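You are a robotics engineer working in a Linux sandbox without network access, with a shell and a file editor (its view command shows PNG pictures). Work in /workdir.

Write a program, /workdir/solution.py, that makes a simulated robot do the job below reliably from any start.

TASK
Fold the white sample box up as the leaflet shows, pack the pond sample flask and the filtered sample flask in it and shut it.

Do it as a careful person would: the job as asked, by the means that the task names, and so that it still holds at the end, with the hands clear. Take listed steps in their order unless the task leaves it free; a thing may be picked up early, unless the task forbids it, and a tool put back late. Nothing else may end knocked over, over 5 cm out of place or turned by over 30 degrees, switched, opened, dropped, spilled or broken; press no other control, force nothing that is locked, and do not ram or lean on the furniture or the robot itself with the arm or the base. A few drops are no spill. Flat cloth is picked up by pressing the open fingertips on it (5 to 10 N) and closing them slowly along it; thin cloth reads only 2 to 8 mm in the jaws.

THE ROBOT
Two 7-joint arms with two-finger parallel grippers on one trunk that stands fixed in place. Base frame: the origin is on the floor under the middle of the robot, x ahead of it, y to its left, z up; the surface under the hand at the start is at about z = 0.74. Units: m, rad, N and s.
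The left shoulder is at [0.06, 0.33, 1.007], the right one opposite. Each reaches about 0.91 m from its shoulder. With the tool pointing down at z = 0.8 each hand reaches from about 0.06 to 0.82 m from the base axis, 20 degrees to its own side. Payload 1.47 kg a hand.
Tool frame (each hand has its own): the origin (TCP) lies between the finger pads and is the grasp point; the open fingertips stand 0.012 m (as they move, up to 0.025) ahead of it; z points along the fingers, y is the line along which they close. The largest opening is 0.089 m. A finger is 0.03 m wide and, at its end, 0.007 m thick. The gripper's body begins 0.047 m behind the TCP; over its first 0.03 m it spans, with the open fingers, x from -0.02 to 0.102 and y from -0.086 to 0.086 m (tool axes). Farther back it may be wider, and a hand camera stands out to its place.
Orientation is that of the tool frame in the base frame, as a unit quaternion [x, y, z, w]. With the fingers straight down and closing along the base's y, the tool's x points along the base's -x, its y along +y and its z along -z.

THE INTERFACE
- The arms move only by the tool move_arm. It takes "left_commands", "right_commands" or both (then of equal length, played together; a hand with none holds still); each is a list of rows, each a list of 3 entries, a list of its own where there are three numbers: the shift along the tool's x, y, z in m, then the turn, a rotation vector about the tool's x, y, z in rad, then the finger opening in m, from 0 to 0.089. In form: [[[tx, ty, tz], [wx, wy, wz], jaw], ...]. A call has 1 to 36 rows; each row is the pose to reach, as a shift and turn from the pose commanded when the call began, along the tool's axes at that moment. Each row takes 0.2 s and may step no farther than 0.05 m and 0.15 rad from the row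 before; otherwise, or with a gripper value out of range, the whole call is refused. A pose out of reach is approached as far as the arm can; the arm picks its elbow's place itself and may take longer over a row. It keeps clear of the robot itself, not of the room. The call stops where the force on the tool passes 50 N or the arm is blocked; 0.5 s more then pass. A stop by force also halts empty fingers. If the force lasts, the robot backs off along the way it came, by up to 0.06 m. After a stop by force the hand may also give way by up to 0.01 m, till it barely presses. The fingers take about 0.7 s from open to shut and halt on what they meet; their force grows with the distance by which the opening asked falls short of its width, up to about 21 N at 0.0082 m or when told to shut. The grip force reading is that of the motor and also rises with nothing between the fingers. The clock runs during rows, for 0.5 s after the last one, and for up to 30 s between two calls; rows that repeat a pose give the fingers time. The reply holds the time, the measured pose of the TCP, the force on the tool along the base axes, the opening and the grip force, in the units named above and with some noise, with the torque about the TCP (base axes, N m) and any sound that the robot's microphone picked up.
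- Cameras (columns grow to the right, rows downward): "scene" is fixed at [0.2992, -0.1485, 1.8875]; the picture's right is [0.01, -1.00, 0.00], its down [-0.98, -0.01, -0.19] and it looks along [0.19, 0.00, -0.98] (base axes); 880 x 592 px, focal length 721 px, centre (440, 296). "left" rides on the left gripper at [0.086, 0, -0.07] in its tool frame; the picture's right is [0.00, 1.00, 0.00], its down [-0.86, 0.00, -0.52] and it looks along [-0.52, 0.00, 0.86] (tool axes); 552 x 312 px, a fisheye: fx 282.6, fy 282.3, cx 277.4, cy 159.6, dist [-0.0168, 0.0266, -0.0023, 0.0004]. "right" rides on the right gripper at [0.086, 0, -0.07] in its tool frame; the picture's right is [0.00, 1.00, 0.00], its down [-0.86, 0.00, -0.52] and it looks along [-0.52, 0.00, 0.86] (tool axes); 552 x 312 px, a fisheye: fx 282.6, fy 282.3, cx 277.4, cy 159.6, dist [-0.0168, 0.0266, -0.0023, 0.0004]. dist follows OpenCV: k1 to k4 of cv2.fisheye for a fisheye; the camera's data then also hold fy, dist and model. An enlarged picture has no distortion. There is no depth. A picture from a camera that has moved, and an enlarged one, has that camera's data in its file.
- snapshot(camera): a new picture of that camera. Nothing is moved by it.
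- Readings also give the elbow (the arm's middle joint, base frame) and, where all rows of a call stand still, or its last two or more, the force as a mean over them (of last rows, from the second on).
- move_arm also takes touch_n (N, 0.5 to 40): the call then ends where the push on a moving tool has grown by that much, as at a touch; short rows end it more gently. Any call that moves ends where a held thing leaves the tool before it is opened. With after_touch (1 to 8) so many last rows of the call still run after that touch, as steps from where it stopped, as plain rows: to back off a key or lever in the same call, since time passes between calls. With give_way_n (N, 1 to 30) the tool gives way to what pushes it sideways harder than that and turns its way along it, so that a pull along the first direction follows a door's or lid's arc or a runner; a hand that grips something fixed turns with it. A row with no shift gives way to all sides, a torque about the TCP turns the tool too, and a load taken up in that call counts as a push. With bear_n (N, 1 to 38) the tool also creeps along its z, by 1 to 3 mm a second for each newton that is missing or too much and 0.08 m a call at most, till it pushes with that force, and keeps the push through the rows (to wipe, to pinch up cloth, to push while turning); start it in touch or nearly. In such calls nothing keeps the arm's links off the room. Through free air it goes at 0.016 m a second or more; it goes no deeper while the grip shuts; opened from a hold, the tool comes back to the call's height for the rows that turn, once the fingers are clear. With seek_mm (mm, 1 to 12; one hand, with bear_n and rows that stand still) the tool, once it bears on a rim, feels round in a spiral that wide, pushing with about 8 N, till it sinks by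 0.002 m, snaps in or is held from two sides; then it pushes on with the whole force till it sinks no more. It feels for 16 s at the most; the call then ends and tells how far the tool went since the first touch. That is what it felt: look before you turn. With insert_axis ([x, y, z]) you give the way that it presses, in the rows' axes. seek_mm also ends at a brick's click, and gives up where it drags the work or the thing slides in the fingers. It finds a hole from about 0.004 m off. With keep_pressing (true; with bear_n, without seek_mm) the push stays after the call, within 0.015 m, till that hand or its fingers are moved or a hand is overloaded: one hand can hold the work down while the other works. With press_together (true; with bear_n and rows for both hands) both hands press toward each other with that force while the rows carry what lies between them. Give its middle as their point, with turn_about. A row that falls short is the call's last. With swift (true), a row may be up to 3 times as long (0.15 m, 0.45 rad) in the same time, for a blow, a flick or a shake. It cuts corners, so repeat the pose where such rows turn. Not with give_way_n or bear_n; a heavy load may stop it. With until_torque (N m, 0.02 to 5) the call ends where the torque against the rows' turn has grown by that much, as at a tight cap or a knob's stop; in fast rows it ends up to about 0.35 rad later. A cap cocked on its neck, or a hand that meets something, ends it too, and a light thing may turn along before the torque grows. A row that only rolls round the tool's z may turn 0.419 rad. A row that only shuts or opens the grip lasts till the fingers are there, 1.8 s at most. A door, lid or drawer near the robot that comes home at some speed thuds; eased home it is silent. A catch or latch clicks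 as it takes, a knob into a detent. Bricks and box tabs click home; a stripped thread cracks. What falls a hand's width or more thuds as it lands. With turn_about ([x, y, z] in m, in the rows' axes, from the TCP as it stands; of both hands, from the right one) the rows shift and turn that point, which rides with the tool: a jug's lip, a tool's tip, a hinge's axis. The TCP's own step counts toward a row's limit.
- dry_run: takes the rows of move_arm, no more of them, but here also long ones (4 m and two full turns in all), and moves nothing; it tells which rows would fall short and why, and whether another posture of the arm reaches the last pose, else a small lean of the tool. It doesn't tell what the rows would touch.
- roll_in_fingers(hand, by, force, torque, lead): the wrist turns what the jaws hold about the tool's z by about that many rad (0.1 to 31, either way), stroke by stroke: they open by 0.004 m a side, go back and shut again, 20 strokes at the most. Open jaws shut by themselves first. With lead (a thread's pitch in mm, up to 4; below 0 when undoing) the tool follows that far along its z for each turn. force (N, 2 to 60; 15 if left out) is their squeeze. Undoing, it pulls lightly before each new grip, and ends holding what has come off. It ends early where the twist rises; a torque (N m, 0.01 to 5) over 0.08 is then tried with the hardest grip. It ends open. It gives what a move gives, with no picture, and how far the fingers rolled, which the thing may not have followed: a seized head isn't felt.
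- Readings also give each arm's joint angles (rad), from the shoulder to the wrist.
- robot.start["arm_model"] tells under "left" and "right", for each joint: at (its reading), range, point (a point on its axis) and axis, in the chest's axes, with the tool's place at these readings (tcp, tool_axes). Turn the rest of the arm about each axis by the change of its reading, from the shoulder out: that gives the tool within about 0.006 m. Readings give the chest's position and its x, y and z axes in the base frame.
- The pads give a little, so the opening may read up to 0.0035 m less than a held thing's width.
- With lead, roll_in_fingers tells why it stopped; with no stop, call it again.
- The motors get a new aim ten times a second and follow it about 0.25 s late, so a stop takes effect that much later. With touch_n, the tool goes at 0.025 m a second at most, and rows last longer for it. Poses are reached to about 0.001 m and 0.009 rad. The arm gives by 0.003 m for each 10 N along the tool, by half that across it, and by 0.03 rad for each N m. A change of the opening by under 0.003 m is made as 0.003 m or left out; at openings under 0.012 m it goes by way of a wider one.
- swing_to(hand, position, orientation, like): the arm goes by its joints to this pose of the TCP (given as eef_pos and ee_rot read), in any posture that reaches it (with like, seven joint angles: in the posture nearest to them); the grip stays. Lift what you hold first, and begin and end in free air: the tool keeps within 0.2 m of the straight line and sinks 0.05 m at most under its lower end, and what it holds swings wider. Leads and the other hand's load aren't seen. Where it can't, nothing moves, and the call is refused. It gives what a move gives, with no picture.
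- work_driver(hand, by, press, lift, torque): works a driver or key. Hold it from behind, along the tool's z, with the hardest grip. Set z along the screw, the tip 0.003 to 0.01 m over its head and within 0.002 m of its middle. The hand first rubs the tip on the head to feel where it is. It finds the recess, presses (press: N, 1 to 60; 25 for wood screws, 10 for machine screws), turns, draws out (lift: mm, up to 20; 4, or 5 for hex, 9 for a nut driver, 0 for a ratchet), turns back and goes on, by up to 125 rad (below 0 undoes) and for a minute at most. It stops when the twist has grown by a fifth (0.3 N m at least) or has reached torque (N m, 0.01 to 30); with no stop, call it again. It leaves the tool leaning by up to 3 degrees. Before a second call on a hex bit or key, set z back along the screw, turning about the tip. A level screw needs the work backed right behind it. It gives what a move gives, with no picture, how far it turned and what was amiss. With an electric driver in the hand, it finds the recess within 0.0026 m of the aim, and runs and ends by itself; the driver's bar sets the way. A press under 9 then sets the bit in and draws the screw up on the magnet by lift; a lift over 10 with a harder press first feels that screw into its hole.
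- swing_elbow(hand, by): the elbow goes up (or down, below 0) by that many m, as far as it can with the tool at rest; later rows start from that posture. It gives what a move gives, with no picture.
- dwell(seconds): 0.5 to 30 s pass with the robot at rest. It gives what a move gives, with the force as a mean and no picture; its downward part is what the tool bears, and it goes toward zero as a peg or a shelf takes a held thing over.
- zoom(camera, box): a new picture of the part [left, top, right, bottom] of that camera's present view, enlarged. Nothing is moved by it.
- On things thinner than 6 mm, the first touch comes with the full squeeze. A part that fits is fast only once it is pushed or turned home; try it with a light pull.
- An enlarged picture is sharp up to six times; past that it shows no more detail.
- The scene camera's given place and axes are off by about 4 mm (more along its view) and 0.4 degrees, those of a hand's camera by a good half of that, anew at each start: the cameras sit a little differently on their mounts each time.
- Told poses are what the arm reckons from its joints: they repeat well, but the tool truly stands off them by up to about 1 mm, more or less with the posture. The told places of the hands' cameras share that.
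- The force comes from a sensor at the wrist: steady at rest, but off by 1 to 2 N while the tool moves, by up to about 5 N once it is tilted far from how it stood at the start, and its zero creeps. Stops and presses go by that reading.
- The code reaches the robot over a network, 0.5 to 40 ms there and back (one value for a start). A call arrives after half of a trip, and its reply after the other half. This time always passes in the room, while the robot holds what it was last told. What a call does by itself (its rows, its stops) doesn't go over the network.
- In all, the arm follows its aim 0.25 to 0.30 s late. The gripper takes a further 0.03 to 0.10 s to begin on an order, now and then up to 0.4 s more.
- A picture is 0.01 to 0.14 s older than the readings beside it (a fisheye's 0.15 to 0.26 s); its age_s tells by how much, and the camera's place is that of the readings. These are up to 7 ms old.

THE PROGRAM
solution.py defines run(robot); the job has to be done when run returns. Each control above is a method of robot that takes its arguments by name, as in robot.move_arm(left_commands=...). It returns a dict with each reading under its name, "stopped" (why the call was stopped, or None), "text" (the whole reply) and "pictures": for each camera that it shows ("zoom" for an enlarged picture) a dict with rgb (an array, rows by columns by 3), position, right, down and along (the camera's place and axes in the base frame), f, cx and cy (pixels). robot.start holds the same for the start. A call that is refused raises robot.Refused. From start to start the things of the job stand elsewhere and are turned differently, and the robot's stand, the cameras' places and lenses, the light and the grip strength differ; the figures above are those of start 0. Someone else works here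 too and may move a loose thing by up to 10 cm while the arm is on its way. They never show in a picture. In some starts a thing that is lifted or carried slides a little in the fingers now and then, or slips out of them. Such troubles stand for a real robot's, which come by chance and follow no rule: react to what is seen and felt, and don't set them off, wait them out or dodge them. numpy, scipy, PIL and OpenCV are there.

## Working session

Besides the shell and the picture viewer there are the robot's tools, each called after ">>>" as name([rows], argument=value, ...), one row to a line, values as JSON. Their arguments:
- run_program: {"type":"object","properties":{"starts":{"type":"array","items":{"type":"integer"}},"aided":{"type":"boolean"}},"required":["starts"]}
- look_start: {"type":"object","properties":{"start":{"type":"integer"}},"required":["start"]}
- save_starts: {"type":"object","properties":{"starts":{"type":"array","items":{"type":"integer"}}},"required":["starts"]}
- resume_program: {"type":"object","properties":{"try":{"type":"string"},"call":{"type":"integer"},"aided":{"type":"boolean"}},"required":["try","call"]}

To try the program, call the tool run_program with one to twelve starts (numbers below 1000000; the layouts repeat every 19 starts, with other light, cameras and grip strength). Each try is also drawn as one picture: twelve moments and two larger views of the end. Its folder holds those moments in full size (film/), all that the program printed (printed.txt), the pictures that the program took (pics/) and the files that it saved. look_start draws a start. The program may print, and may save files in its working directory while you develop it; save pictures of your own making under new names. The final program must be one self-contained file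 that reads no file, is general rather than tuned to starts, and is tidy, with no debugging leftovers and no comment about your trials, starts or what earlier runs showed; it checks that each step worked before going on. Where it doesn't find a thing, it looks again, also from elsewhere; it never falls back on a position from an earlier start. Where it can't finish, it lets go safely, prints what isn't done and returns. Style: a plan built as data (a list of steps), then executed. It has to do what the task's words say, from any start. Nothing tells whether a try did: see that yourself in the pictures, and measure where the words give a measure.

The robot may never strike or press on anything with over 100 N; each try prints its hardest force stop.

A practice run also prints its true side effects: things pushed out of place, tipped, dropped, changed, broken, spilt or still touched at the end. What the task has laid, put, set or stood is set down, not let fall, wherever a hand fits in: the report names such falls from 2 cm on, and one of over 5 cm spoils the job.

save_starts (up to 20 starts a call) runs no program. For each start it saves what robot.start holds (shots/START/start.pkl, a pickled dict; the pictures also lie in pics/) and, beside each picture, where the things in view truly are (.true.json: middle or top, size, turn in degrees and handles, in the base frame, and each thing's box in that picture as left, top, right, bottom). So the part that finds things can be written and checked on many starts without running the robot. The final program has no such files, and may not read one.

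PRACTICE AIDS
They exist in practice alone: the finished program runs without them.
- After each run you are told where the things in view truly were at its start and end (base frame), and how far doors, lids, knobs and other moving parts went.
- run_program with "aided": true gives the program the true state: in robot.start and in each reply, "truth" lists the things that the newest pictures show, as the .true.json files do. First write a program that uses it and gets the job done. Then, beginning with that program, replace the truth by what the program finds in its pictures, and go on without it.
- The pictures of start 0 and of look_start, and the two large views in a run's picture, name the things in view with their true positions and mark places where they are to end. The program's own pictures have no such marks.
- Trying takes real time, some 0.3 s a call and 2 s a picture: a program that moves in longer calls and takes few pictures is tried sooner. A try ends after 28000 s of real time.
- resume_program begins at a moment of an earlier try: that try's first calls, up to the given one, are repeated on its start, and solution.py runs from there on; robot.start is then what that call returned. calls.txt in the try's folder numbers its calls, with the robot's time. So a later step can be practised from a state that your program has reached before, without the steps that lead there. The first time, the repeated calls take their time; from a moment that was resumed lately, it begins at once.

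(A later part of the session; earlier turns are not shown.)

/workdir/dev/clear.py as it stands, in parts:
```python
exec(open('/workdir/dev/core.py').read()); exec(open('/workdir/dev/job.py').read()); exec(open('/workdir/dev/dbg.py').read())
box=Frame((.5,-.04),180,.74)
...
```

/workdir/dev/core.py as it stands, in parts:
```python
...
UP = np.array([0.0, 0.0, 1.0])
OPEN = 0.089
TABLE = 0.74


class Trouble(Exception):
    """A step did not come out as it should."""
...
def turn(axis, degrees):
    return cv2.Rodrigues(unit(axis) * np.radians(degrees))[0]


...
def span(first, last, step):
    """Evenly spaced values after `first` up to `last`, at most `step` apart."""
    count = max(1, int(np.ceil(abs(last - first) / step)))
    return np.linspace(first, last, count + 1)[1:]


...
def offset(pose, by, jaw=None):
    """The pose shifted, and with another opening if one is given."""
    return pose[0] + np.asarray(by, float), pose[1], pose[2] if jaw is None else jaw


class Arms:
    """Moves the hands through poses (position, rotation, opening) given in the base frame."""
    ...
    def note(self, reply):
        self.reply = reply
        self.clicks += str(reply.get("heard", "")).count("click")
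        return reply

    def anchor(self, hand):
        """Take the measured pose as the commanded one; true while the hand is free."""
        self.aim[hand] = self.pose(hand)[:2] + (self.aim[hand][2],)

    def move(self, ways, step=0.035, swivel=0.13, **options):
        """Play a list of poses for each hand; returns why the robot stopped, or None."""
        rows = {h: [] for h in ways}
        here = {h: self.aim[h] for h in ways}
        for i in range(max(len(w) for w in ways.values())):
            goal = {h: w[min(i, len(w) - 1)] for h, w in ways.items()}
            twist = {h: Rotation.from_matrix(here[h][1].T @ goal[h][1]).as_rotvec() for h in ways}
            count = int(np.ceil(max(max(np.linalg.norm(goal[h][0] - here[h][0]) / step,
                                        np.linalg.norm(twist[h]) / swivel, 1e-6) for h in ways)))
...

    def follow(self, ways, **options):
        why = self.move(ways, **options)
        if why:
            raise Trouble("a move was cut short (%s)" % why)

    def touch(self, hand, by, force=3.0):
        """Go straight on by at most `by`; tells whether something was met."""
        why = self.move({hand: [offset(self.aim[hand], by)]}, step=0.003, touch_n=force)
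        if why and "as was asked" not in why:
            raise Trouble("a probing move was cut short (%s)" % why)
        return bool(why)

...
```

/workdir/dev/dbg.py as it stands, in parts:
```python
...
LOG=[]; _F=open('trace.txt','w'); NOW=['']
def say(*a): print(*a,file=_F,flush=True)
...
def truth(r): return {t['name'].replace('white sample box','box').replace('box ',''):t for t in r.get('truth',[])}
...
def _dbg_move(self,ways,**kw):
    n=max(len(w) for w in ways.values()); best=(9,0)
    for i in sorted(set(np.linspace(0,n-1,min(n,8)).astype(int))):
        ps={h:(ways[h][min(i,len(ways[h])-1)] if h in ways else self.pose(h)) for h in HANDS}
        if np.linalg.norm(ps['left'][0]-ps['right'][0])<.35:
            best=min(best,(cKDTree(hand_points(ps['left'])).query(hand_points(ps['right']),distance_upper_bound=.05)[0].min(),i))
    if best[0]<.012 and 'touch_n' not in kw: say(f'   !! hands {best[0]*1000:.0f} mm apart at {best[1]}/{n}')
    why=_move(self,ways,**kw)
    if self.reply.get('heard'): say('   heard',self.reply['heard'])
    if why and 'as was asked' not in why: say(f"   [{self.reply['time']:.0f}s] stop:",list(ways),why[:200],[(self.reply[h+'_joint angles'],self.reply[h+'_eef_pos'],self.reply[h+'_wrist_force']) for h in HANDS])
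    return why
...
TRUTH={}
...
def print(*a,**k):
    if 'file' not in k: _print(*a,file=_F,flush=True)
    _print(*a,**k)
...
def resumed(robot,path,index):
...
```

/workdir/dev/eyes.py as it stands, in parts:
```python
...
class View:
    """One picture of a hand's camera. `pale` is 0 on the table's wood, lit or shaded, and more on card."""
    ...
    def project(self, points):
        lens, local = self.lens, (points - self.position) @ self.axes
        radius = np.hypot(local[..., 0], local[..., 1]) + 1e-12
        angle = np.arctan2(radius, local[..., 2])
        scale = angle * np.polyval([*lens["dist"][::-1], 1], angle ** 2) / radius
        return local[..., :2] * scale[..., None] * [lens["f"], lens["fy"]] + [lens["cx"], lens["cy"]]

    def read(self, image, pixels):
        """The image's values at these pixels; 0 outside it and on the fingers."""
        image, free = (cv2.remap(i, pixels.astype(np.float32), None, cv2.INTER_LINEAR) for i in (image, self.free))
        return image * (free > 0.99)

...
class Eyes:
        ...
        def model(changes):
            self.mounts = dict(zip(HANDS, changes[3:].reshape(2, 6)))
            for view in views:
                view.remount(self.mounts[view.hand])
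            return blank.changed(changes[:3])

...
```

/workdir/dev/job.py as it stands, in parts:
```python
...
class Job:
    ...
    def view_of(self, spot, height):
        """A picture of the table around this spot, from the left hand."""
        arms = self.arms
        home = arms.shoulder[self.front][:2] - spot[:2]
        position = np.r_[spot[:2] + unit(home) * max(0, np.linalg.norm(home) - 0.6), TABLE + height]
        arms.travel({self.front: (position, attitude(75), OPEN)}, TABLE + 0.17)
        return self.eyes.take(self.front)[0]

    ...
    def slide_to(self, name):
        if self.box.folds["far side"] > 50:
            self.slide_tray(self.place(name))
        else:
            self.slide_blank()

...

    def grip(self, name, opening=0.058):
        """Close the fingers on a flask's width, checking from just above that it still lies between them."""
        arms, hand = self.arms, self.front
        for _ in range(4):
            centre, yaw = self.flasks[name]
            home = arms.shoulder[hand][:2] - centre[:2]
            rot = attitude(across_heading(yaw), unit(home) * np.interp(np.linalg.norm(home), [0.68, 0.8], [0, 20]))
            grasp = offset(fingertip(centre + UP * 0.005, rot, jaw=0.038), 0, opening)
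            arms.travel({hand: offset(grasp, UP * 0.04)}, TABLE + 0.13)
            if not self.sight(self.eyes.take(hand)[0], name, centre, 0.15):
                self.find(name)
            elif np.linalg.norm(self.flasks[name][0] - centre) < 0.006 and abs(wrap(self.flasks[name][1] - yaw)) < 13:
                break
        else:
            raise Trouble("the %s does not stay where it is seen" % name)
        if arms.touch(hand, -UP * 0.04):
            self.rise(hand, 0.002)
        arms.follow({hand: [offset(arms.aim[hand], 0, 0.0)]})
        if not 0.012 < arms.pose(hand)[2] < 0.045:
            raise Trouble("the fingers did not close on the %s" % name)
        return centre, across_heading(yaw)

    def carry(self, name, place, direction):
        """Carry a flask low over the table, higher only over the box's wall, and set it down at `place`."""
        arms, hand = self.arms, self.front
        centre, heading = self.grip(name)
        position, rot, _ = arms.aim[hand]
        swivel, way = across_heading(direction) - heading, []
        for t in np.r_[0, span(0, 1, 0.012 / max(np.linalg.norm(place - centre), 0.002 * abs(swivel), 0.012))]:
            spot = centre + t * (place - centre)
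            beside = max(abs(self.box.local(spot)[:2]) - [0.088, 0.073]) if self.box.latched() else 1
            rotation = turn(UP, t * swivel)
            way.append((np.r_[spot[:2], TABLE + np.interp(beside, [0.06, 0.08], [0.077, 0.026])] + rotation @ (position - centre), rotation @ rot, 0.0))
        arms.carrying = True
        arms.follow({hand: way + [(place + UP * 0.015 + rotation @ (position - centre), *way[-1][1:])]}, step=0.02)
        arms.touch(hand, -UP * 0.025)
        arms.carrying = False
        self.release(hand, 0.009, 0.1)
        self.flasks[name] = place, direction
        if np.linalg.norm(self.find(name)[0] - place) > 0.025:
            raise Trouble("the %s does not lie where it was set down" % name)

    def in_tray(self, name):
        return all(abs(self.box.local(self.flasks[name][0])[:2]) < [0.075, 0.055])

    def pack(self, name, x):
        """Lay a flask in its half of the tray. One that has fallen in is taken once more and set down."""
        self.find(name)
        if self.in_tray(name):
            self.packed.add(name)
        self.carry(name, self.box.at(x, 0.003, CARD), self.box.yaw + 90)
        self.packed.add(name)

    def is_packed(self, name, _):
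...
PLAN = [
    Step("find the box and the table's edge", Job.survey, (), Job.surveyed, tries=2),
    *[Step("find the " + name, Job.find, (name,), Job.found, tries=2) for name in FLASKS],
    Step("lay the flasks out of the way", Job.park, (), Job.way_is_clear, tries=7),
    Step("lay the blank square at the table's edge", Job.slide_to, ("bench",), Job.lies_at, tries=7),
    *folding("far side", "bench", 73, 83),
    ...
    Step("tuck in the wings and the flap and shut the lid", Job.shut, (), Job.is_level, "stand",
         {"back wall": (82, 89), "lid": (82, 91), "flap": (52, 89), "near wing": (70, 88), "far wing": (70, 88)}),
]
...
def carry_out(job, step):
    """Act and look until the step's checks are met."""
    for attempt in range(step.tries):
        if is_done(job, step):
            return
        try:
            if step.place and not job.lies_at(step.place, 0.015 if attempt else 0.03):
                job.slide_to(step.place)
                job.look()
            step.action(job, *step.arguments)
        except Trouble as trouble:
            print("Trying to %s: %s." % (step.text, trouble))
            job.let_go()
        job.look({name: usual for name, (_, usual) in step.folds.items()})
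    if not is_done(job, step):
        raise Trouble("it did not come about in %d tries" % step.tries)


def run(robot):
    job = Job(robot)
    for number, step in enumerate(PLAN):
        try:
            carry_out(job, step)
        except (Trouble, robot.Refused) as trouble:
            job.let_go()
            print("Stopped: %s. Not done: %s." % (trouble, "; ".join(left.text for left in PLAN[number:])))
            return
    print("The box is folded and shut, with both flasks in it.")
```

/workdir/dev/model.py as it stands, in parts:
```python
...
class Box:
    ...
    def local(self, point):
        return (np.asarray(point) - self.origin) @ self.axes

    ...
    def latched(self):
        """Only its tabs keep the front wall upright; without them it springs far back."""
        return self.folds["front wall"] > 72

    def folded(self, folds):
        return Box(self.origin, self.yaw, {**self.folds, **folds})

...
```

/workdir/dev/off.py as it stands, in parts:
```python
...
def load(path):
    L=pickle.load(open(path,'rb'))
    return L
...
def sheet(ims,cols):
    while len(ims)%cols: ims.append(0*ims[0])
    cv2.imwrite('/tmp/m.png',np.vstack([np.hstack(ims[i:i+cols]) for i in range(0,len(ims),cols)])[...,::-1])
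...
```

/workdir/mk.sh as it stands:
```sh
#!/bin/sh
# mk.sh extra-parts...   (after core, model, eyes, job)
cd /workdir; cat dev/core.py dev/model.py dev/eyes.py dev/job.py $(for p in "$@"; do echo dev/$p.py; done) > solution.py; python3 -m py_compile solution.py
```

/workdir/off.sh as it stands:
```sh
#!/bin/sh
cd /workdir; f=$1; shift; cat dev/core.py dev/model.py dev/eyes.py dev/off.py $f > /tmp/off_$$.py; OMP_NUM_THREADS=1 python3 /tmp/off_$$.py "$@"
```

>>> resume_program(try="058_start21", call=346, aided=true)

```text
start 21: the program ran to its end; ended at 677 s after 5 calls; force stops 0; side effects: sample box lid is still touched; picture: runs/059_start21/film.png
truly, at the start (base frame, m): white sample box middle [0.54, -0.271, 0.741], turned 5.0 degrees; pond sample flask middle [0.468, 0.127, 0.749], turned -26.0 degrees; white sample box inside top [0.539, -0.269, 0.743], turned 5.0 degrees; filtered sample flask middle [0.574, 0.115, 0.749], turned 139.0 degrees; white sample box lid flap middle [0.515, 0.017, 0.741], turned to -0.0 degrees (shut 90.0, open 0.0); white sample box left lid wing middle [0.419, -0.08, 0.741], turned to 0.0 degrees (shut 90.0, open 0.0); white sample box lid middle [0.523, -0.074, 0.741], turned to 0.0 degrees (shut 90.0, open 0.0); white sample box left side middle [0.424, -0.28, 0.741], turned to -0.0 degrees (shut 90.0, open 0.0); white sample box left front ear middle [0.432, -0.378, 0.741], turned to -0.0 degrees (shut 90.0, open 0.0); white sample box right lid wing middle [0.626, -0.062, 0.741], turned to 0.0 degrees (shut 90.0, open 0.0); white sample box front wall middle [0.548, -0.372, 0.741], turned to -0.0 degrees (shut 90.0, open 0.0); white sample box left back ear middle [0.416, -0.183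, 0.741], turned to 0.0 degrees (shut 90.0, open 0.0); white sample box wall top middle [0.551, -0.404, 0.741], turned to -0.0 degrees (shut 90.0, open 0.0); white sample box back wall middle [0.531, -0.17, 0.741], turned to -0.0 degrees (shut 90.0, open 0.0); white sample box inner wall middle [0.554, -0.437, 0.741], turned to -0.0 degrees (shut 90.0, open 0.0); white sample box right back ear middle [0.647, -0.164, 0.741], turned to 0.0 degrees (shut 90.0, open 0.0)
truly, at the end (base frame, m): white sample box middle [0.449, -0.063, 0.741], turned -180.0 degrees; pond sample flask middle [0.468, 0.127, 0.749], turned -26.0 degrees; white sample box inside top [0.449, -0.065, 0.743], turned -180.0 degrees; filtered sample flask middle [0.574, 0.115, 0.749], turned 139.0 degrees; white sample box lid middle [0.449, -0.261, 0.741], turned to 0.0 degrees (shut 90.0, open 0.0); white sample box right lid wing middle [0.345, -0.264, 0.742], turned to 0.4 degrees (shut 90.0, open 0.0); white sample box left lid wing middle [0.553, -0.264, 0.742], turned to 0.1 degrees (shut 90.0, open 0.0); white sample box back wall middle [0.449, -0.165, 0.741], turned to -0.0 degrees (shut 90.0, open 0.0); white sample box lid flap middle [0.449, -0.337, 0.764], turned to 66.7 degrees (shut 90.0, open 0.0); white sample box left back ear middle [0.506, -0.134, 0.771], turned to 85.9 degrees (shut 90.0, open 0.0); white sample box right back ear middle [0.391, -0.134, 0.771], turned to 86.4 degrees (shut 90.0, open 0.0); white sample box left side middle [0.535, -0.063, 0.771], turned to 89.6 degrees (shut 90.0, open 0.0); white sample box right side middle [0.362, -0.064, 0.771], turned to 89.1 degrees (shut 90.0, open 0.0); white sample box inner wall middle [0.449, 0.001, 0.772],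 turned to 92.0 degrees (shut 90.0, open 0.0); white sample box left front ear middle [0.506, 0.005, 0.771], turned to 89.6 degrees (shut 90.0, open 0.0); white sample box wall top middle [0.449, 0.005, 0.801], turned to 87.3 degrees (shut 90.0, open 0.0)
truly, parts that move: white sample box lid flap turns from 90 (shut) to 0 (open) degrees: -0 at the start, -0 to 113.9 on the way, 66.7 at the end; white sample box left lid wing turns from 90 (shut) to 0 (open) degrees: 0 at the start, 0 to 0.3 on the way, 0.1 at the end; white sample box lid turns from 90 (shut) to 0 (open) degrees: 0 at the start, -0.3 to 0.8 on the way, 0 at the end; white sample box left side turns from 90 (shut) to 0 (open) degrees: -0 at the start, -0 to 142.5 on the way, 89.6 at the end; white sample box left front ear turns from 90 (shut) to 0 (open) degrees: -0 at the start, -17 to 147 on the way, 89.6 at the end; white sample box right lid wing turns from 90 (shut) to 0 (open) degrees: 0 at the start, 0 to 0.4 on the way, 0.4 at the end; white sample box front wall turns from 90 (shut) to 0 (open) degrees: -0 at the start, -0.5 to 90.5 on the way, 89.5 at the end; white sample box left back ear turns from 90 (shut) to 0 (open) degrees: 0 at the start, -17 to 145.4 on the way, 85.9 at the end
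```

```bash
cd /workdir && grep -v "^left_\|chest" runs/059_start21/trace.txt | cut -c1-250; ls runs/059_start21/pics
```

```text
time: 675.6
right_eef_pos: [0.3007, -0.2792, 0.7724]
right_ee_rot: [0.709, -0.705, -0.001, -0.001]
right_wrist_force: [-0.4, 0.1, -0.3]
right_moment: [-0.01, -0.05, 0.0]
right_finger_gap: 0.0
right_grasp_force: 23.0
right_joint angles: [0.047, -0.309, 0.211, 3.033, 0.168, 0.415, 1.662]
right_elbow: [0.0198, -0.3209, 1.302]
left joints allow a turn about the tool's z of: [4.363, -2.793]
stopped in row 5 (left hand): the force on the tool changed by as much as was asked; the commanded pose now lies on the row's line, as far along as the tool got
[676s] start RW=0 box[-1  0] l: F[0 0 1] tip[-40 187   5] j0.0 g23 r: F[0 0 0] tip[148 215   8] j0.0 g23
time: 677.1
right_eef_pos: [0.3012, -0.2791, 0.7645]
right_ee_rot: [0.709, -0.705, -0.001, -0.001]
right_wrist_force: [-0.4, -0.5, 1.1]
right_moment: [-0.04, -0.05, 0.01]
right_finger_gap: 0.0
right_grasp_force: 22.4
right_joint angles: [0.042, -0.262, 0.216, 3.033, 0.164, 0.368, 1.663]
right_elbow: [0.033, -0.32, 1.303]
right joints allow a turn about the tool's z of: [1.571, -5.585]
stopped in row 5 (right hand): the force on the tool changed by as much as was asked; the commanded pose now lies on the row's line, as far along as the tool got
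[677s] x RW=0 box[-1  0] l: F[0 0 1] tip[-40 188   5] j0.0 g23 r: F[0 0 1] tip[148 215   0] j0.0 g22
396_scene.json
396_scene.png
397_right.json
397_right.png
399_scene.json
399_scene.png
400_right.json
400_right.png
```

```bash
cd /workdir && cat > /tmp/fl.py <<'EOF'
import pickle,sys,glob,numpy as np
for path in sorted(glob.glob(f'runs/{sys.argv[1]}_start*/log.pkl')):
    L=pickle.load(open(path,'rb')); last={}; out=[]
    for i,p in enumerate(L):
        for t in p['truth'] or []:
            if 'flask' in t['name']:
                c=np.array(t['centre']); n=t['name'][0]
                if n not in last or np.linalg.norm(c-last[n])>.004: out.append(f"#{i}{p['tag'][:4]}:{n}({c[0]:.2f},{c[1]:.2f}){'T%.0f'%t['tilt'] if t['tilt'] else ''}")
                last[n]=c
    print(path.split('/')[1][9:],' '.join(out))
EOF
python3 /tmp/fl.py 056; python3 /tmp/fl.py 058
```

```text
11 #0find:p(0.42,0.18) #0find:f(0.65,0.09) #58pack:p(0.42,-0.08) #63pack:f(0.48,-0.08)
13 #0find:p(0.47,0.21) #0find:f(0.71,0.11) #60pack:p(0.47,-0.05) #65pack:f(0.53,-0.05)
14 #0find:p(0.41,0.02) #0find:f(0.57,0.06) #23lay :p(0.41,0.10) #29lay :f(0.58,0.13) #70pack:p(0.43,-0.08) #75pack:f(0.49,-0.08)
8 #0find:p(0.73,0.17) #0find:f(0.77,0.26) #59pack:p(0.47,-0.05) #64pack:f(0.53,-0.05)
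19 #0find:p(0.61,0.14) #0find:f(0.66,-0.02)
20 #0find:p(0.48,0.23) #0find:f(0.75,0.18)
21 #0find:p(0.47,0.13) #0find:f(0.57,0.12) #66pack:p(0.43,-0.08) #71pack:f(0.49,-0.08)
22 #0find:p(0.62,0.15) #0find:f(0.41,0.08) #22lay :f(0.47,0.14) #24lay :f(0.42,0.16) #65pack:p(0.42,-0.08) #70pack:f(0.48,-0.08)
23 #0find:p(0.42,0.19) #0find:f(0.43,0.07) #23lay :f(0.36,0.10) #64pack:p(0.43,-0.08) #69pack:f(0.49,-0.08)
24 #0find:p(0.42,0.20) #0find:f(0.61,0.20) #58pack:p(0.43,-0.08) #62pack:f(0.55,0.19) #64pack:f(0.49,-0.08)
25 #0find:p(0.47,0.06) #0find:f(0.36,-0.01) #23lay :f(0.35,0.09) #29lay :p(0.59,0.08) #72pack:p(0.43,-0.08) #76pack:f(0.42,0.06) #78pack:f(0.49,-0.08)
26 #0find:p(0.52,0.11) #0find:f(0.63,0.04)
28 #0find:p(0.62,0.02) #0find:f(0.41,0.08) #23lay :f(0.38,0.14) #64pack:p(0.43,-0.08) #68pack:f(0.45,0.15) #71pack:f(0.49,-0.08)
29 #0find:p(0.55,0.33) #0find:f(0.71,0.20) #59pack:p(0.47,-0.05) #64pack:f(0.53,-0.05)
31 #0find:p(0.43,0.17) #0find:f(0.64,0.21) #58pack:p(0.42,-0.08) #63pack:f(0.48,-0.08)
34 #0find:p(0.42,0.07) #0find:f(0.54,0.16) #23lay :p(0.42,0.15) #64pack:p(0.42,-0.08) #69pack:f(0.48,-0.08)
```

```bash
cd /workdir && python3 - <<'EOF'
p='dev/core.py'; s=open(p).read()
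def rep(a,b):
    global s
    assert s.count(a)==1,a
    s=s.replace(a,b)
i=s.index('    def move(self'); j=s.index('    def follow(self')
s=s[:i]+'''    def rows(self, ways, step, swivel):
        """These lists of poses, filled in with small steps that the hands take together."""
        rows = {h: [] for h in ways}
        here = {h: self.aim[h] for h in ways}
        for i in range(max(len(w) for w in ways.values())):
            goal = {h: w[min(i, len(w) - 1)] for h, w in ways.items()}
            twist = {h: Rotation.from_matrix(here[h][1].T @ goal[h][1]).as_rotvec() for h in ways}
            length = max(max(np.linalg.norm(goal[h][0] - here[h][0]) / step, np.linalg.norm(twist[h]) / swivel) for h in ways)
            for h in ways:
                rows[h] += [(here[h][0] + t * (goal[h][0] - here[h][0]),
                             here[h][1] @ Rotation.from_rotvec(t * twist[h]).as_matrix(), goal[h][2])
                            for t in span(0, 1, 1.001 / max(length, 1))]
            here = goal
        return rows

    def move(self, ways, step=0.035, swivel=0.13, **options):
        """Play a list of poses for each hand; returns why the robot stopped, or None."""
        rows, commands = self.rows(ways, step, swivel), {}
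        for h in ways:
            origin, axes, _ = self.aim[h]
            commands[h + "_commands"] = [
                [(axes.T @ (p - origin)).tolist(), Rotation.from_matrix(axes.T @ r).as_rotvec().tolist(), float(jaw)]
                for p, r, jaw in rows[h][:MOST_ROWS]]
        try:
            reply = self.note(self.robot.move_arm(**commands, **options))
        except self.robot.Refused as refusal:
            return str(refusal)
        why = reply["stopped"] or next((key for key in reply if "out of reach" in key), None)
        for h in ways:
            self.aim[h] = rows[h][:MOST_ROWS][-1]
            if why:
                self.anchor(h)
        if why and (self.carrying or "held thing left" not in why):  # card that slides out of the fingers is no reason to stop
            return why
        done = int(re.search(r"row (\\d+)", why).group(1)) - 1 if why else MOST_ROWS
        rest = {h: rows[h][done:] for h in ways}
        return self.move(rest, step, swivel, **options) if any(rest.values()) else None

'''+s[j:]
rep('TABLE = 0.74\n','TABLE = 0.74\nMOST_ROWS = 36\n')
rep('step=0.003, touch_n=force','step=0.002, touch_n=force')
open(p,'w').write(s)

p='dev/job.py'; s=open(p).read()
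rep('''            beside = max(abs(self.box.local(spot)[:2]) - [0.088, 0.073]) if self.box.latched() else 1
            rotation = turn(UP, t * swivel)
            way.append((np.r_[spot[:2], TABLE + np.interp(beside, [0.06, 0.08], [0.077, 0.026])] + rotation @ (position - centre), rotation @ rot, 0.0))
''','''            spot[2] = TABLE + np.interp(self.box.gap_to(spot), [0.06, 0.08], [0.077, 0.026])
            rotation = turn(UP, t * swivel)
            way.append((spot + rotation @ (position - centre), rotation @ rot, 0.0))
''')
rep('''            centre, yaw = self.flasks[name]
            home =''','''            centre, yaw = self.flasks[name]
            if self.hemmed_in(name):
                raise Trouble("there is no room for the fingers between the box and the %s" % name)
            home =''')
rep('''    def grip(self, name, opening=0.058):''','''    def hemmed_in(self, name):
        """Whether the box's walls stand where the open fingers would have to go."""
        centre, yaw = self.flasks[name]
        fingers = [centre + turn(UP, yaw) @ [x, y, 0] for x in (-0.02, 0.02) for y in (-0.06, 0.06)]
        return not self.in_tray(name) and min(map(self.box.gap_to, fingers)) < 0

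    def grip(self, name, opening=0.058):''')
rep('''            self.packed.add(name)
        self.carry(''','''            self.packed.add(name)
        elif self.hemmed_in(name):
            return self.slide_to("bench")
        self.carry(''')
rep('"flap": (52, 89)','"flap": (40, 89)')
rep('except (Trouble, robot.Refused) as trouble:','except Trouble as trouble:')
open(p,'w').write(s)

p='dev/model.py'; s=open(p).read()
rep('''    def folded(self, folds):''','''    def gap_to(self, point):
        """How far a point is outside the box's standing walls, seen from above."""
        return max(abs(self.local(point)[:2]) - [0.088, 0.073]) if self.latched() else np.inf

    def folded(self, folds):''')
open(p,'w').write(s)
p='dev/dbg.py'; s=open(p).read()
rep("    if self.reply.get('heard')","    if 'held thing' in str(self.reply['stopped']): say('   held thing left')\n    if self.reply.get('heard')")
open(p,'w').write(s)
EOF
grep -n "pack\|back wall" runs/056_start13/trace.txt | cut -c1-100; awk '$2>880 && $2<925' runs/056_start13/calls.txt | tr '\n' ';'
```

```text
28:[884s] #56 fold up the back wall @0.501,-0.048,179 BW=42 FL=65
29:[920s] #61 pack the pond sample flask @0.501,-0.049,179 
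30:[958s] #66 pack the filtered sample f @0.501,-0.049,179 
425 881.0 s move_arm;426 882.6 s move_arm;427 883.7 s dwell;428 883.7 s snapshot;429 883.7 s snapshot;430 889.1 s move_arm;431 889.9 s move_arm;432 890.9 s dwell;433 890.9 s snapshot;434 892.7 s move_arm;435 893.9 s move_arm;436 894.9 s dwell;437 894.9 s snapshot;438 898.5 s move_arm;439 900.2 s move_arm;440 906.6 s move_arm;441 908.8 s move_arm;442 911.2 s move_arm;443 912.8 s move_arm;444 913.6 s move_arm;445 914.6 s dwell;446 914.7 s snapshot;447 916.6 s move_arm;448 918.3 s move_arm;449 919.1 s move_arm;450 920.1 s dwell;451 920.1 s snapshot;452 920.2 s snapshot;
```

```bash
cd /workdir && cat > dev/t9.py <<'EOF'
_follow=Arms.follow
SLIPS={'pond':[.1,.035,.0],'filt':[-.022,.012]}
def run(robot):
    j=resumed(robot,'056_start13',56)
    def follow(self,ways,**kw):
        todo=SLIPS.get(NOW[0][9:13])
        if self.carrying and todo:
            w=ways['left']; g=todo.pop(0); k=next(i for i,p in enumerate(w) if j.box.gap_to(p[0])<g or i==len(w)-1)
            _follow(self,{'left':w[:k+1]+[offset(w[k],0,.055)]*4+[offset(w[k],UP*.02,.055),offset(w[k],UP*.02,0)]},**kw) if 0 else self.move({'left':w[:k+1]+[offset(w[k],0,.055)]*4},**kw)
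            self.move({'left':[offset(self.aim['left'],0,.055)]*3+[offset(self.aim['left'],UP*.02,.055)]}); self.move({'left':[offset(self.aim['left'],0,0)]})
            T=truth(robot.snapshot(camera='left')); say('SLIP',g,[(t['centre'],t['yaw'],t['tilt']) for n,t in T.items() if NOW[0][9:13] in n])
            raise Trouble('slip')
        _follow(self,ways,**kw)
    Arms.follow=follow
    try:
        for step in PLAN[-3:]: carry_out(j,step)
    except Trouble as e: print(e)
    pickle.dump(LOG,open('log.pkl','wb'))
EOF
./mk.sh dbg t9
```

```text
(no output)
```

>>> resume_program(try="056_start13", call=429, aided=true)

```text
start 13: the program ran to its end; ended at 1100 s after 178 calls; force stops 0; side effects: pond flask on the floor; pond flask was dropped, not set down; picture: runs/060_start13/film.png
truly, at the start (base frame, m): white sample box middle [0.59, -0.145, 0.741], turned -167.0 degrees; pond sample flask middle [0.466, 0.214, 0.749], turned 58.0 degrees; white sample box inside top [0.591, -0.147, 0.743], turned -167.0 degrees; filtered sample flask middle [0.707, 0.106, 0.749], turned -17.0 degrees; white sample box right side middle [0.477, -0.171, 0.741], turned to -0.0 degrees (shut 90.0, open 0.0); white sample box right back ear middle [0.498, -0.266, 0.741], turned to 0.0 degrees (shut 90.0, open 0.0); white sample box right front ear middle [0.456, -0.075, 0.741], turned to -0.0 degrees (shut 90.0, open 0.0); white sample box back wall middle [0.612, -0.244, 0.741], turned to -0.0 degrees (shut 90.0, open 0.0); white sample box right lid wing middle [0.533, -0.364, 0.741], turned to 0.0 degrees (shut 90.0, open 0.0); white sample box front wall middle [0.568, -0.046, 0.741], turned to -0.0 degrees (shut 90.0, open 0.0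); white sample box inner wall middle [0.554, 0.017, 0.741], turned to -0.0 degrees (shut 90.0, open 0.0); white sample box wall top middle [0.561, -0.014, 0.741], turned to -0.0 degrees (shut 90.0, open 0.0); white sample box lid middle [0.633, -0.338, 0.741], turned to -0.0 degrees (shut 90.0, open 0.0); white sample box left side middle [0.704, -0.12, 0.741], turned to -0.0 degrees (shut 90.0, open 0.0); white sample box left back ear middle [0.725, -0.215, 0.741], turned to 0.0 degrees (shut 90.0, open 0.0); white sample box left front ear middle [0.682, -0.025, 0.741], turned to -0.0 degrees (shut 90.0, open 0.0)
truly, at the end (base frame, m): white sample box middle [0.5, -0.05, 0.741], turned 180.0 degrees; white sample box inside top [0.5, -0.052, 0.743], turned 180.0 degrees; filtered sample flask middle [0.707, 0.106, 0.749], turned -17.0 degrees; white sample box lid flap middle [0.499, -0.258, 0.894], turned to 64.4 degrees (shut 90.0, open 0.0); white sample box lid middle [0.499, -0.215, 0.825], turned to 0.2 degrees (shut 90.0, open 0.0); white sample box left lid wing middle [0.582, -0.203, 0.844], turned to 87.5 degrees (shut 90.0, open 0.0); white sample box right lid wing middle [0.415, -0.203, 0.844], turned to 85.2 degrees (shut 90.0, open 0.0); white sample box wall top middle [0.5, 0.018, 0.801], turned to 84.9 degrees (shut 90.0, open 0.0); white sample box inner wall middle [0.5, 0.015, 0.772], turned to 94.4 degrees (shut 90.0, open 0.0); white sample box front wall middle [0.5, 0.022, 0.771], turned to 89.5 degrees (shut 90.0, open 0.0); white sample box right side middle [0.413, -0.05, 0.771], turned to 88.9 degrees (shut 90.0, open 0.0); white sample box left side middle [0.587, -0.05, 0.771], turned to 89.4 degrees (shut 90.0, open 0.0);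 white sample box back wall middle [0.499, -0.144, 0.761], turned to 41.7 degrees (shut 90.0, open 0.0); white sample box right back ear middle [0.442, -0.121, 0.772], turned to 85.4 degrees (shut 90.0, open 0.0); white sample box left back ear middle [0.557, -0.12, 0.771], turned to 86.4 degrees (shut 90.0, open 0.0)
truly, parts that move: white sample box right side turns from 90 (shut) to 0 (open) degrees: -0 at the start, -0.1 to 140.3 on the way, 88.9 at the end; white sample box right back ear turns from 90 (shut) to 0 (open) degrees: 0 at the start, -11.4 to 147.1 on the way, 85.4 at the end; white sample box right front ear turns from 90 (shut) to 0 (open) degrees: -0 at the start, -11.4 to 146 on the way, 89.6 at the end; white sample box back wall turns from 90 (shut) to 0 (open) degrees: -0 at the start, -2.7 to 90.4 on the way, 41.7 at the end; white sample box right lid wing turns from 90 (shut) to 0 (open) degrees: 0 at the start, -0.4 to 143.5 on the way, 85.2 at the end; white sample box front wall turns from 90 (shut) to 0 (open) degrees: -0 at the start, -0.9 to 90.5 on the way, 89.5 at the end; white sample box inner wall turns from 90 (shut) to 0 (open) degrees: -0 at the start, -0 to 124.8 on the way, 94.4 at the end; white sample box wall top turns from 90 (shut) to 0 (open) degrees: -0 at the start, -0.5 to 86.6 on the way, 84.9 at the end
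Trying to pack the pond sample flask: slip.
Trying to pack the pond sample flask: slip.
Trying to pack the pond sample flask: the pond sample flask is not to be seen.
Trying to pack the pond sample flask: the pond sample flask is not to be seen.
Trying to pack the pond sample flask: the pond sample flask is not to be seen.
Trying to pack the pond sample flask: the pond sample flask is not to be seen.
it did not come about in 6 tries
```

```bash
cd /workdir && cut -c1-220 runs/060_start13/trace.txt
```

```text
SLIP 0.1 [([0.466, 0.124, 0.749], 71.0, 0)]
Trying to pack the pond sample flask: slip.
[912s] #2 pack the pond sample flask @0.501,-0.049,179 
   heard thud
SLIP 0.035 [([0.956, -0.187, 0.009], -85.0, 180)]
Trying to pack the pond sample flask: slip.
[942s] #6 pack the pond sample flask @0.500,-0.050,180 
   #8 no pond sample flask [0.956, -0.187, 0.009]
   #9 no pond sample flask [0.956, -0.187, 0.009]
   #10 no pond sample flask [0.956, -0.187, 0.009]
   #11 no pond sample flask [0.956, -0.187, 0.009]
   #12 no pond sample flask [0.956, -0.187, 0.009]
   #13 no pond sample flask [0.956, -0.187, 0.009]
   #14 no pond sample flask [0.956, -0.187, 0.009]
Trying to pack the pond sample flask: the pond sample flask is not to be seen.
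[982s] #15 pack the pond sample flask @0.500,-0.050,180 
   #17 no pond sample flask [0.956, -0.187, 0.009]
   #18 no pond sample flask [0.956, -0.187, 0.009]
   #19 no pond sample flask [0.956, -0.187, 0.009]
   #20 no pond sample flask [0.956, -0.187, 0.009]
   #21 no pond sample flask [0.956, -0.187, 0.009]
   #22 no pond sample flask [0.956, -0.187, 0.009]
   #23 no pond sample flask [0.956, -0.187, 0.009]
Trying to pack the pond sample flask: the pond sample flask is not to be seen.
[1021s] #24 pack the pond sample flask @0.500,-0.050,180 
   #26 no pond sample flask [0.956, -0.187, 0.009]
   #27 no pond sample flask [0.956, -0.187, 0.009]
   #28 no pond sample flask [0.956, -0.187, 0.009]
   #29 no pond sample flask [0.956, -0.187, 0.009]
   #30 no pond sample flask [0.956, -0.187, 0.009]
   #31 no pond sample flask [0.956, -0.187, 0.009]
   #32 no pond sample flask [0.956, -0.187, 0.009]
Trying to pack the pond sample flask: the pond sample flask is not to be seen.
[1061s] #33 pack the pond sample flask @0.500,-0.050,180 
   #35 no pond sample flask [0.956, -0.187, 0.009]
   #36 no pond sample flask [0.956, -0.187, 0.009]
   #37 no pond sample flask [0.956, -0.187, 0.009]
   #38 no pond sample flask [0.956, -0.187, 0.009]
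   #39 no pond sample flask [0.956, -0.187, 0.009]
   #40 no pond sample flask [0.956, -0.187, 0.009]
   #41 no pond sample flask [0.956, -0.187, 0.009]
Trying to pack the pond sample flask: the pond sample flask is not to be seen.
[1100s] #42 pack the pond sample flask @0.500,-0.050,180 
it did not come about in 6 tries
```

```bash
cd /workdir && ls runs/060_start13/film; awk '$2>912 && $2<945' runs/060_start13/calls.txt | tr '\n' ';'; ls runs/060_start13/pics | tr '\n' ' ' | cut -c1-600
```

```text
00_0s.png
01_32s.png
02_72s.png
03_124s.png
04_176s.png
05_251s.png
06_359s.png
07_505s.png
08_664s.png
09_824s.png
10_969s.png
11_1100s.png
451 917.0 s move_arm;452 917.8 s move_arm;453 918.8 s dwell;454 918.8 s snapshot;455 921.2 s move_arm;456 922.5 s move_arm;457 923.5 s dwell;458 923.6 s snapshot;459 928.3 s move_arm;460 930.1 s move_arm;461 933.5 s move_arm;462 934.9 s move_arm;463 936.0 s move_arm;464 936.1 s snapshot;465 938.1 s move_arm;466 939.2 s move_arm;467 940.5 s move_arm;468 941.2 s move_arm;469 942.3 s dwell;470 942.3 s snapshot;471 942.3 s snapshot;484_right.json 484_right.png 488_left.json 488_left.png 492_left.json 492_left.png 498_left.json 498_left.png 504_left.json 504_left.png 505_right.json 505_right.png 510_left.json 510_left.png 514_left.json 514_left.png 520_left.json 520_left.png 526_left.json 526_left.png 527_right.json 527_right.png 531_left.json 531_left.png 535_left.json 535_left.png 539_left.json 539_left.png 543_left.json 543_left.png 547_left.json 547_left.png 552_left.json 552_left.png 556_left.json 556_left.png 561_left.json 561_left.png 562_right.json 562_right.png 566_left.json 566_left.png 570_left.json 570_left.pn
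```

```bash
cd /workdir && python3 -c "
import cv2,numpy as np
a=[cv2.imread('runs/060_start13/pics/%s_left.png'%n) for n in (498,510,514,520)]
cv2.imwrite('/tmp/m.png',np.vstack([np.hstack(a[:2]),np.hstack(a[2:])]))"
```

```text
(no output)
```

View /tmp/m.png

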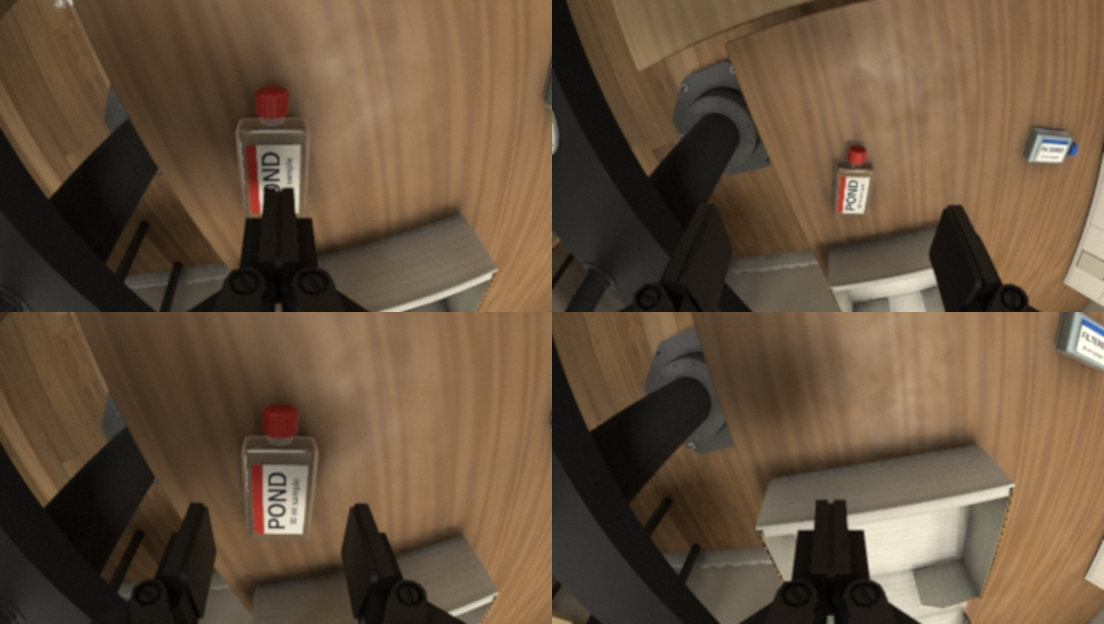

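```bash
cd /workdir && sed -i "s/^SLIPS=.*/SLIPS={'pond':[-.012],'filt':[.055,.012,-.06]}/" dev/t9.py && ./mk.sh dbg t9
```

```text
(no output)
```

>>> resume_program(try="056_start13", call=429, aided=true)

```text
start 13: the program ran to its end; ended at 1121 s after 191 calls; force stops 0; side effects: pond flask was dropped, not set down; pond sample flask was let fall 7 cm into its place; picture: runs/061_start13/film.png
truly, at the start (base frame, m): white sample box middle [0.59, -0.145, 0.741], turned -167.0 degrees; pond sample flask middle [0.466, 0.214, 0.749], turned 58.0 degrees; white sample box inside top [0.591, -0.147, 0.743], turned -167.0 degrees; filtered sample flask middle [0.707, 0.106, 0.749], turned -17.0 degrees; white sample box right side middle [0.477, -0.171, 0.741], turned to -0.0 degrees (shut 90.0, open 0.0); white sample box right back ear middle [0.498, -0.266, 0.741], turned to 0.0 degrees (shut 90.0, open 0.0); white sample box right front ear middle [0.456, -0.075, 0.741], turned to -0.0 degrees (shut 90.0, open 0.0); white sample box back wall middle [0.612, -0.244, 0.741], turned to -0.0 degrees (shut 90.0, open 0.0); white sample box right lid wing middle [0.533, -0.364, 0.741], turned to 0.0 degrees (shut 90.0, open 0.0); white sample box front wall middle [0.568, -0.046, 0.741], turned to -0.0 degrees (shut 90.0, open 0.0); white sample box inner wall middle [0.554, 0.017, 0.741], turned to -0.0 degrees (shut 90.0, open 0.0); white sample box wall top middle [0.561, -0.014, 0.741], turned to -0.0 degrees (shut 90.0, open 0.0); white sample box lid middle [0.633, -0.338, 0.741], turned to -0.0 degrees (shut 90.0, open 0.0); white sample box left side middle [0.704, -0.12, 0.741], turned to -0.0 degrees (shut 90.0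, open 0.0); white sample box left back ear middle [0.725, -0.215, 0.741], turned to 0.0 degrees (shut 90.0, open 0.0); white sample box left front ear middle [0.682, -0.025, 0.741], turned to -0.0 degrees (shut 90.0, open 0.0)
truly, at the end (base frame, m): white sample box middle [0.501, -0.049, 0.741], turned 179.0 degrees; pond sample flask middle [0.472, -0.062, 0.752], turned -91.0 degrees; white sample box inside top [0.5, -0.051, 0.743], turned 179.0 degrees; filtered sample flask middle [0.707, 0.106, 0.749], turned -17.0 degrees; white sample box lid flap middle [0.498, -0.255, 0.895], turned to 64.4 degrees (shut 90.0, open 0.0); white sample box lid middle [0.498, -0.213, 0.826], turned to 0.3 degrees (shut 90.0, open 0.0); white sample box left lid wing middle [0.581, -0.202, 0.845], turned to 87.5 degrees (shut 90.0, open 0.0); white sample box right lid wing middle [0.415, -0.2, 0.845], turned to 85.2 degrees (shut 90.0, open 0.0); white sample box wall top middle [0.501, 0.02, 0.801], turned to 84.9 degrees (shut 90.0, open 0.0); white sample box inner wall middle [0.501, 0.016, 0.772], turned to 94.4 degrees (shut 90.0, open 0.0); white sample box front wall middle [0.502, 0.023, 0.771], turned to 89.5 degrees (shut 90.0, open 0.0); white sample box right front ear middle [0.444, 0.02, 0.772], turned to 89.6 degrees (shut 90.0, open 0.0); white sample box right side middle [0.413, -0.048, 0.771], turned to 88.9 degrees (shut 90.0, open 0.0); white sample box left side middle [0.587, -0.05, 0.771], turned to 89.4 degrees (shut 90.0, open 0.0); white sample box back wall middle [0.499, -0.142, 0.761], turned to 42.1 degrees (shut 90.0, open 0.0); white sample box right back ear middle [0.442, -0.119, 0.772], turned to 85.4 degrees (shut 90.0, open 0.0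)
truly, parts that move: white sample box right side turns from 90 (shut) to 0 (open) degrees: -0 at the start, -0 to 88.9 on the way, 88.9 at the end; white sample box right back ear turns from 90 (shut) to 0 (open) degrees: 0 at the start, 0 to 85.4 on the way, 85.4 at the end; white sample box right front ear turns from 90 (shut) to 0 (open) degrees: -0 at the start, -0 to 89.6 on the way, 89.6 at the end; white sample box back wall turns from 90 (shut) to 0 (open) degrees: -0 at the start, -0 to 42.2 on the way, 42.1 at the end; white sample box right lid wing turns from 90 (shut) to 0 (open) degrees: 0 at the start, 0 to 85.2 on the way, 85.2 at the end; white sample box front wall turns from 90 (shut) to 0 (open) degrees: -0 at the start, -0 to 89.5 on the way, 89.5 at the end; white sample box inner wall turns from 90 (shut) to 0 (open) degrees: -0 at the start, -0 to 94.4 on the way, 94.4 at the end; white sample box wall top turns from 90 (shut) to 0 (open) degrees: -0 at the start, -0 to 84.9 on the way, 84.9 at the end
Trying to pack the pond sample flask: slip.
Trying to pack the pond sample flask: the pond sample flask is not to be seen.
Trying to pack the pond sample flask: the pond sample flask is not to be seen.
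Trying to pack the pond sample flask: the pond sample flask is not to be seen.
Trying to pack the pond sample flask: the pond sample flask is not to be seen.
Trying to pack the pond sample flask: the pond sample flask is not to be seen.
it did not come about in 6 tries
```

```bash
cd /workdir && cut -c1-220 runs/061_start13/trace.txt | awk '{k=$2$3$4$5} k!=p{print} {p=k}'
```

```text
SLIP -0.012 [([0.472, -0.062, 0.752], -91.0, 180)]
Trying to pack the pond sample flask: slip.
[913s] #2 pack the pond sample flask @0.501,-0.049,179 
   #4 no pond sample flask [0.472, -0.062, 0.752]
Trying to pack the pond sample flask: the pond sample flask is not to be seen.
[954s] #11 pack the pond sample flask @0.501,-0.049,179 
   #13 no pond sample flask [0.472, -0.062, 0.752]
Trying to pack the pond sample flask: the pond sample flask is not to be seen.
[997s] #20 pack the pond sample flask @0.501,-0.049,179 
   #22 no pond sample flask [0.472, -0.062, 0.752]
Trying to pack the pond sample flask: the pond sample flask is not to be seen.
[1041s] #29 pack the pond sample flask @0.501,-0.049,179 
   #31 no pond sample flask [0.472, -0.062, 0.752]
Trying to pack the pond sample flask: the pond sample flask is not to be seen.
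[1081s] #38 pack the pond sample flask @0.501,-0.049,179 
   #40 no pond sample flask [0.472, -0.062, 0.752]
Trying to pack the pond sample flask: the pond sample flask is not to be seen.
[1121s] #47 pack the pond sample flask @0.501,-0.049,179 
it did not come about in 6 tries
```

```bash
cd /workdir && cat > /tmp/s2.py <<'EOF'
L=load('runs/061_start13/log.pkl'); ims=[]
for i in (2,3,4,5,7,8):
    p=L[i]; p=dict(p,rgb=cv2.imdecode(p['rgb'],-1)); v=View(p,p['hand'],p['pose'],p['mount'])
    px=v.project(np.array([[.472,-.062,.752]]))[0]; 
    im=cv2.getRectSubPix(p['rgb'],(130,100),tuple(map(float,px))); ims.append(cv2.resize(im,None,fx=2.6,fy=2.6,interpolation=cv2.INTER_CUBIC))
sheet(ims,3)
EOF
./off.sh /tmp/s2.py
```

```text
(no output)
```

View /tmp/m.png

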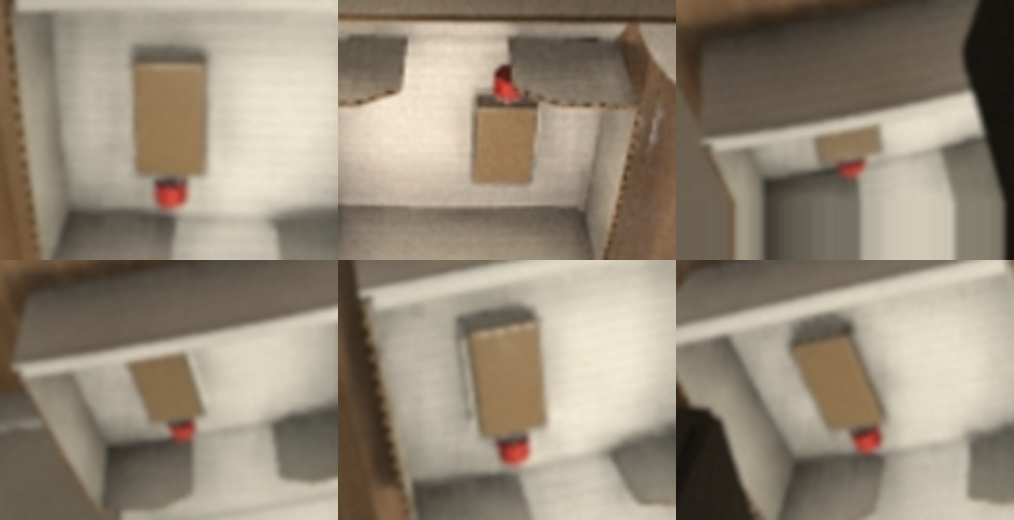

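```bash
cd /workdir && grep -l "let fall\|dropped" runs/*/printed.txt | while read f; do echo $f; grep -o "side effects:[^;]*\(;[^;]*\)\{0,3\}" $f | cut -c1-250; grep -i "held thing\|slip" $f | cut -c1-250 | head -3; done; grep -il "held thing left" runs/*/printed.txt runs/*/trace.txt 2>/dev/null | tr '\n' ' '
```

```text
runs/020_start1/printed.txt runs/041_start14/printed.txt runs/045_start11/printed.txt 
```

```bash
cd /workdir && head -c 700 runs/061_start13/printed.txt; echo; echo ----; grep -i -B4 -A3 "held thing" runs/045_start11/printed.txt | cut -c1-330; echo ---; grep -i -B4 -A3 "held thing" runs/041_start14/printed.txt | cut -c1-330; grep -n "def carry" -A32 old/job_045.py | cut -c1-190 | head -60
```

```text
Trying to pack the pond sample flask: slip.
Trying to pack the pond sample flask: the pond sample flask is not to be seen.
Trying to pack the pond sample flask: the pond sample flask is not to be seen.
Trying to pack the pond sample flask: the pond sample flask is not to be seen.
Trying to pack the pond sample flask: the pond sample flask is not to be seen.
Trying to pack the pond sample flask: the pond sample flask is not to be seen.
it did not come about in 6 tries

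----
gap 0.0
TROUBLE the fingers did not close on the filtered flask
[716s] again BW=42 FL=63 RW=87 LW=88 @0.447,-0.074 179
gap 0.0381
   stop: stopped in row 6 (left hand): the held thing left the tool; the commanded pose is now the measured one [[0.117, 0.565, 0.401, 1.644, -0.257, 0.986, 0.969]]
TROUBLE a move was cut short (stopped in row 6 (left hand): the held thing left the tool; the commanded pose is now the measured one)
---
   !! hands 1 mm apart at 0/1
edge 0.2858 [ 0.4008 -0.22    0.74  ]
[63s] look  @0.482,-0.246 153
gap 0.038
   stop: stopped in row 10 (left hand): the held thing left the tool; the commanded pose is now the measured one [[0.25, 0.152, 0.351, 2.424, -0.101, 0.572, 0.682]]
TROUBLE a move was cut short (stopped in row 10 (left hand): the held thing left the tool; the commanded pose is now the measured one)
159:    def carry(self, name, place, direction, height):
160-        """Take a flask by its width and set it down at `place`, its length along `direction`."""
161-        arms, hand = self.arms, self.front
162-        centre, yaw = self.approach(name)
163-        heading = wrap(2 * (yaw - 45)) / 2 + 45
164-        home = arms.shoulder[hand][:2] - centre[:2]
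165-        rot = attitude(heading, unit(home) * np.interp(np.linalg.norm(home), [0.68, 0.8], [0, 20]))
166-        grasp = fingertip(np.r_[centre[:2], self.table + 0.005], rot, jaw=0.038)[0]
167-        arms.travel({hand: (grasp + UP * 0.035, rot, 0.07)}, self.clear(0.13))
168-        self.pictures(hand)
169-        arms.follow({hand: [(grasp, rot, 0.07)]}, step=0.015)
170-        arms.follow({hand: [(grasp, rot, 0.0)]})
171-        print('gap', arms.pose(hand)[2])
172-        if not 0.012 < arms.pose(hand)[2] < 0.045:
173-            raise Trouble("the fingers did not close on the %s" % name)
174-        swivel = turn(UP, wrap(2 * (direction - 45)) / 2 + 45 - heading)
175-        goal = place + swivel @ (grasp - np.r_[centre[:2], self.table])
176-        arms.carrying = True
177-        arms.travel({hand: (goal + UP * 0.015, swivel @ rot, 0.0)}, grasp[2] + height)
178-        print('met', arms.touch(hand, -UP * 0.02))
179-        arms.carrying = False
180-        arms.follow({hand: [arms.shifted(hand, UP * z, arms.pose(hand)[2] + 0.008) for z in (0, 0, 0, 0.1)]}, step=0.02)
181-        self.flasks[name] = place, direction
182-
183-    def park(self, name):
184-        """Lay a flask that is in the way on the nearest bare spot of the table that is not."""
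185-        spots = np.array([[x, y, self.table] for x in np.arange(self.edge + 0.07, 0.74, 0.01) for y in np.arange(-0.05, 0.4, 0.01)])
186-        fit = (self.room(spots, 0) > 0.052) & (self.arms.distance(self.front, spots) < 0.68)
187-        for other, (centre, _) in self.flasks.items():
188-            fit &= (other == name) | (np.linalg.norm((spots - centre)[:, :2], axis=1) > 0.1)
189-        spots = spots[fit & self.bare(spots, name)]
190-        if not len(spots):
191-            raise Trouble("there is no bare spot for the %s" % name)
```

```bash
cd /workdir && cat > dev/t9.py <<'EOF'
_follow=Arms.follow
def run(robot):
    j=resumed(robot,'056_start13',56); G=[0]
    def follow(self,ways,**kw):
        if self.carrying:
            w=ways['left']; g=G[0]; k=next(i for i,p in enumerate(w) if j.box.gap_to(p[0])<g or i==len(w)-1)
            self.move({'left':w[:k+1]+[w[k]]*3}); self.carrying=False
            self.move({'left':[offset(self.aim['left'],0,.055)]*8+[offset(self.aim['left'],UP*.04,.055)]})
            raise Trouble('slip')
        _follow(self,ways,**kw)
    Arms.follow=follow
    for name,x,g in (('filtered sample flask',-.05,.012),('pond sample flask',.0,.012)):
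        NOW[0]=name; G[0]=g
        try: j.pack(name,x)
        except Trouble as e: say(e)
    for x,y,h in ((.5,.08,.17),(.55,.12,.25),(.55,.02,.17),(.45,.1,.12),(.56,.1,.12),(.6,.2,.25)):
        j.view_of(np.array([x,y]),h); say([(t['centre'],t['yaw'],t['tilt']) for n,t in TRUTH.items() if 'flask' in n])
    pickle.dump(LOG,open('log.pkl','wb'))
EOF
./mk.sh dbg t9
```

```text
(no output)
```

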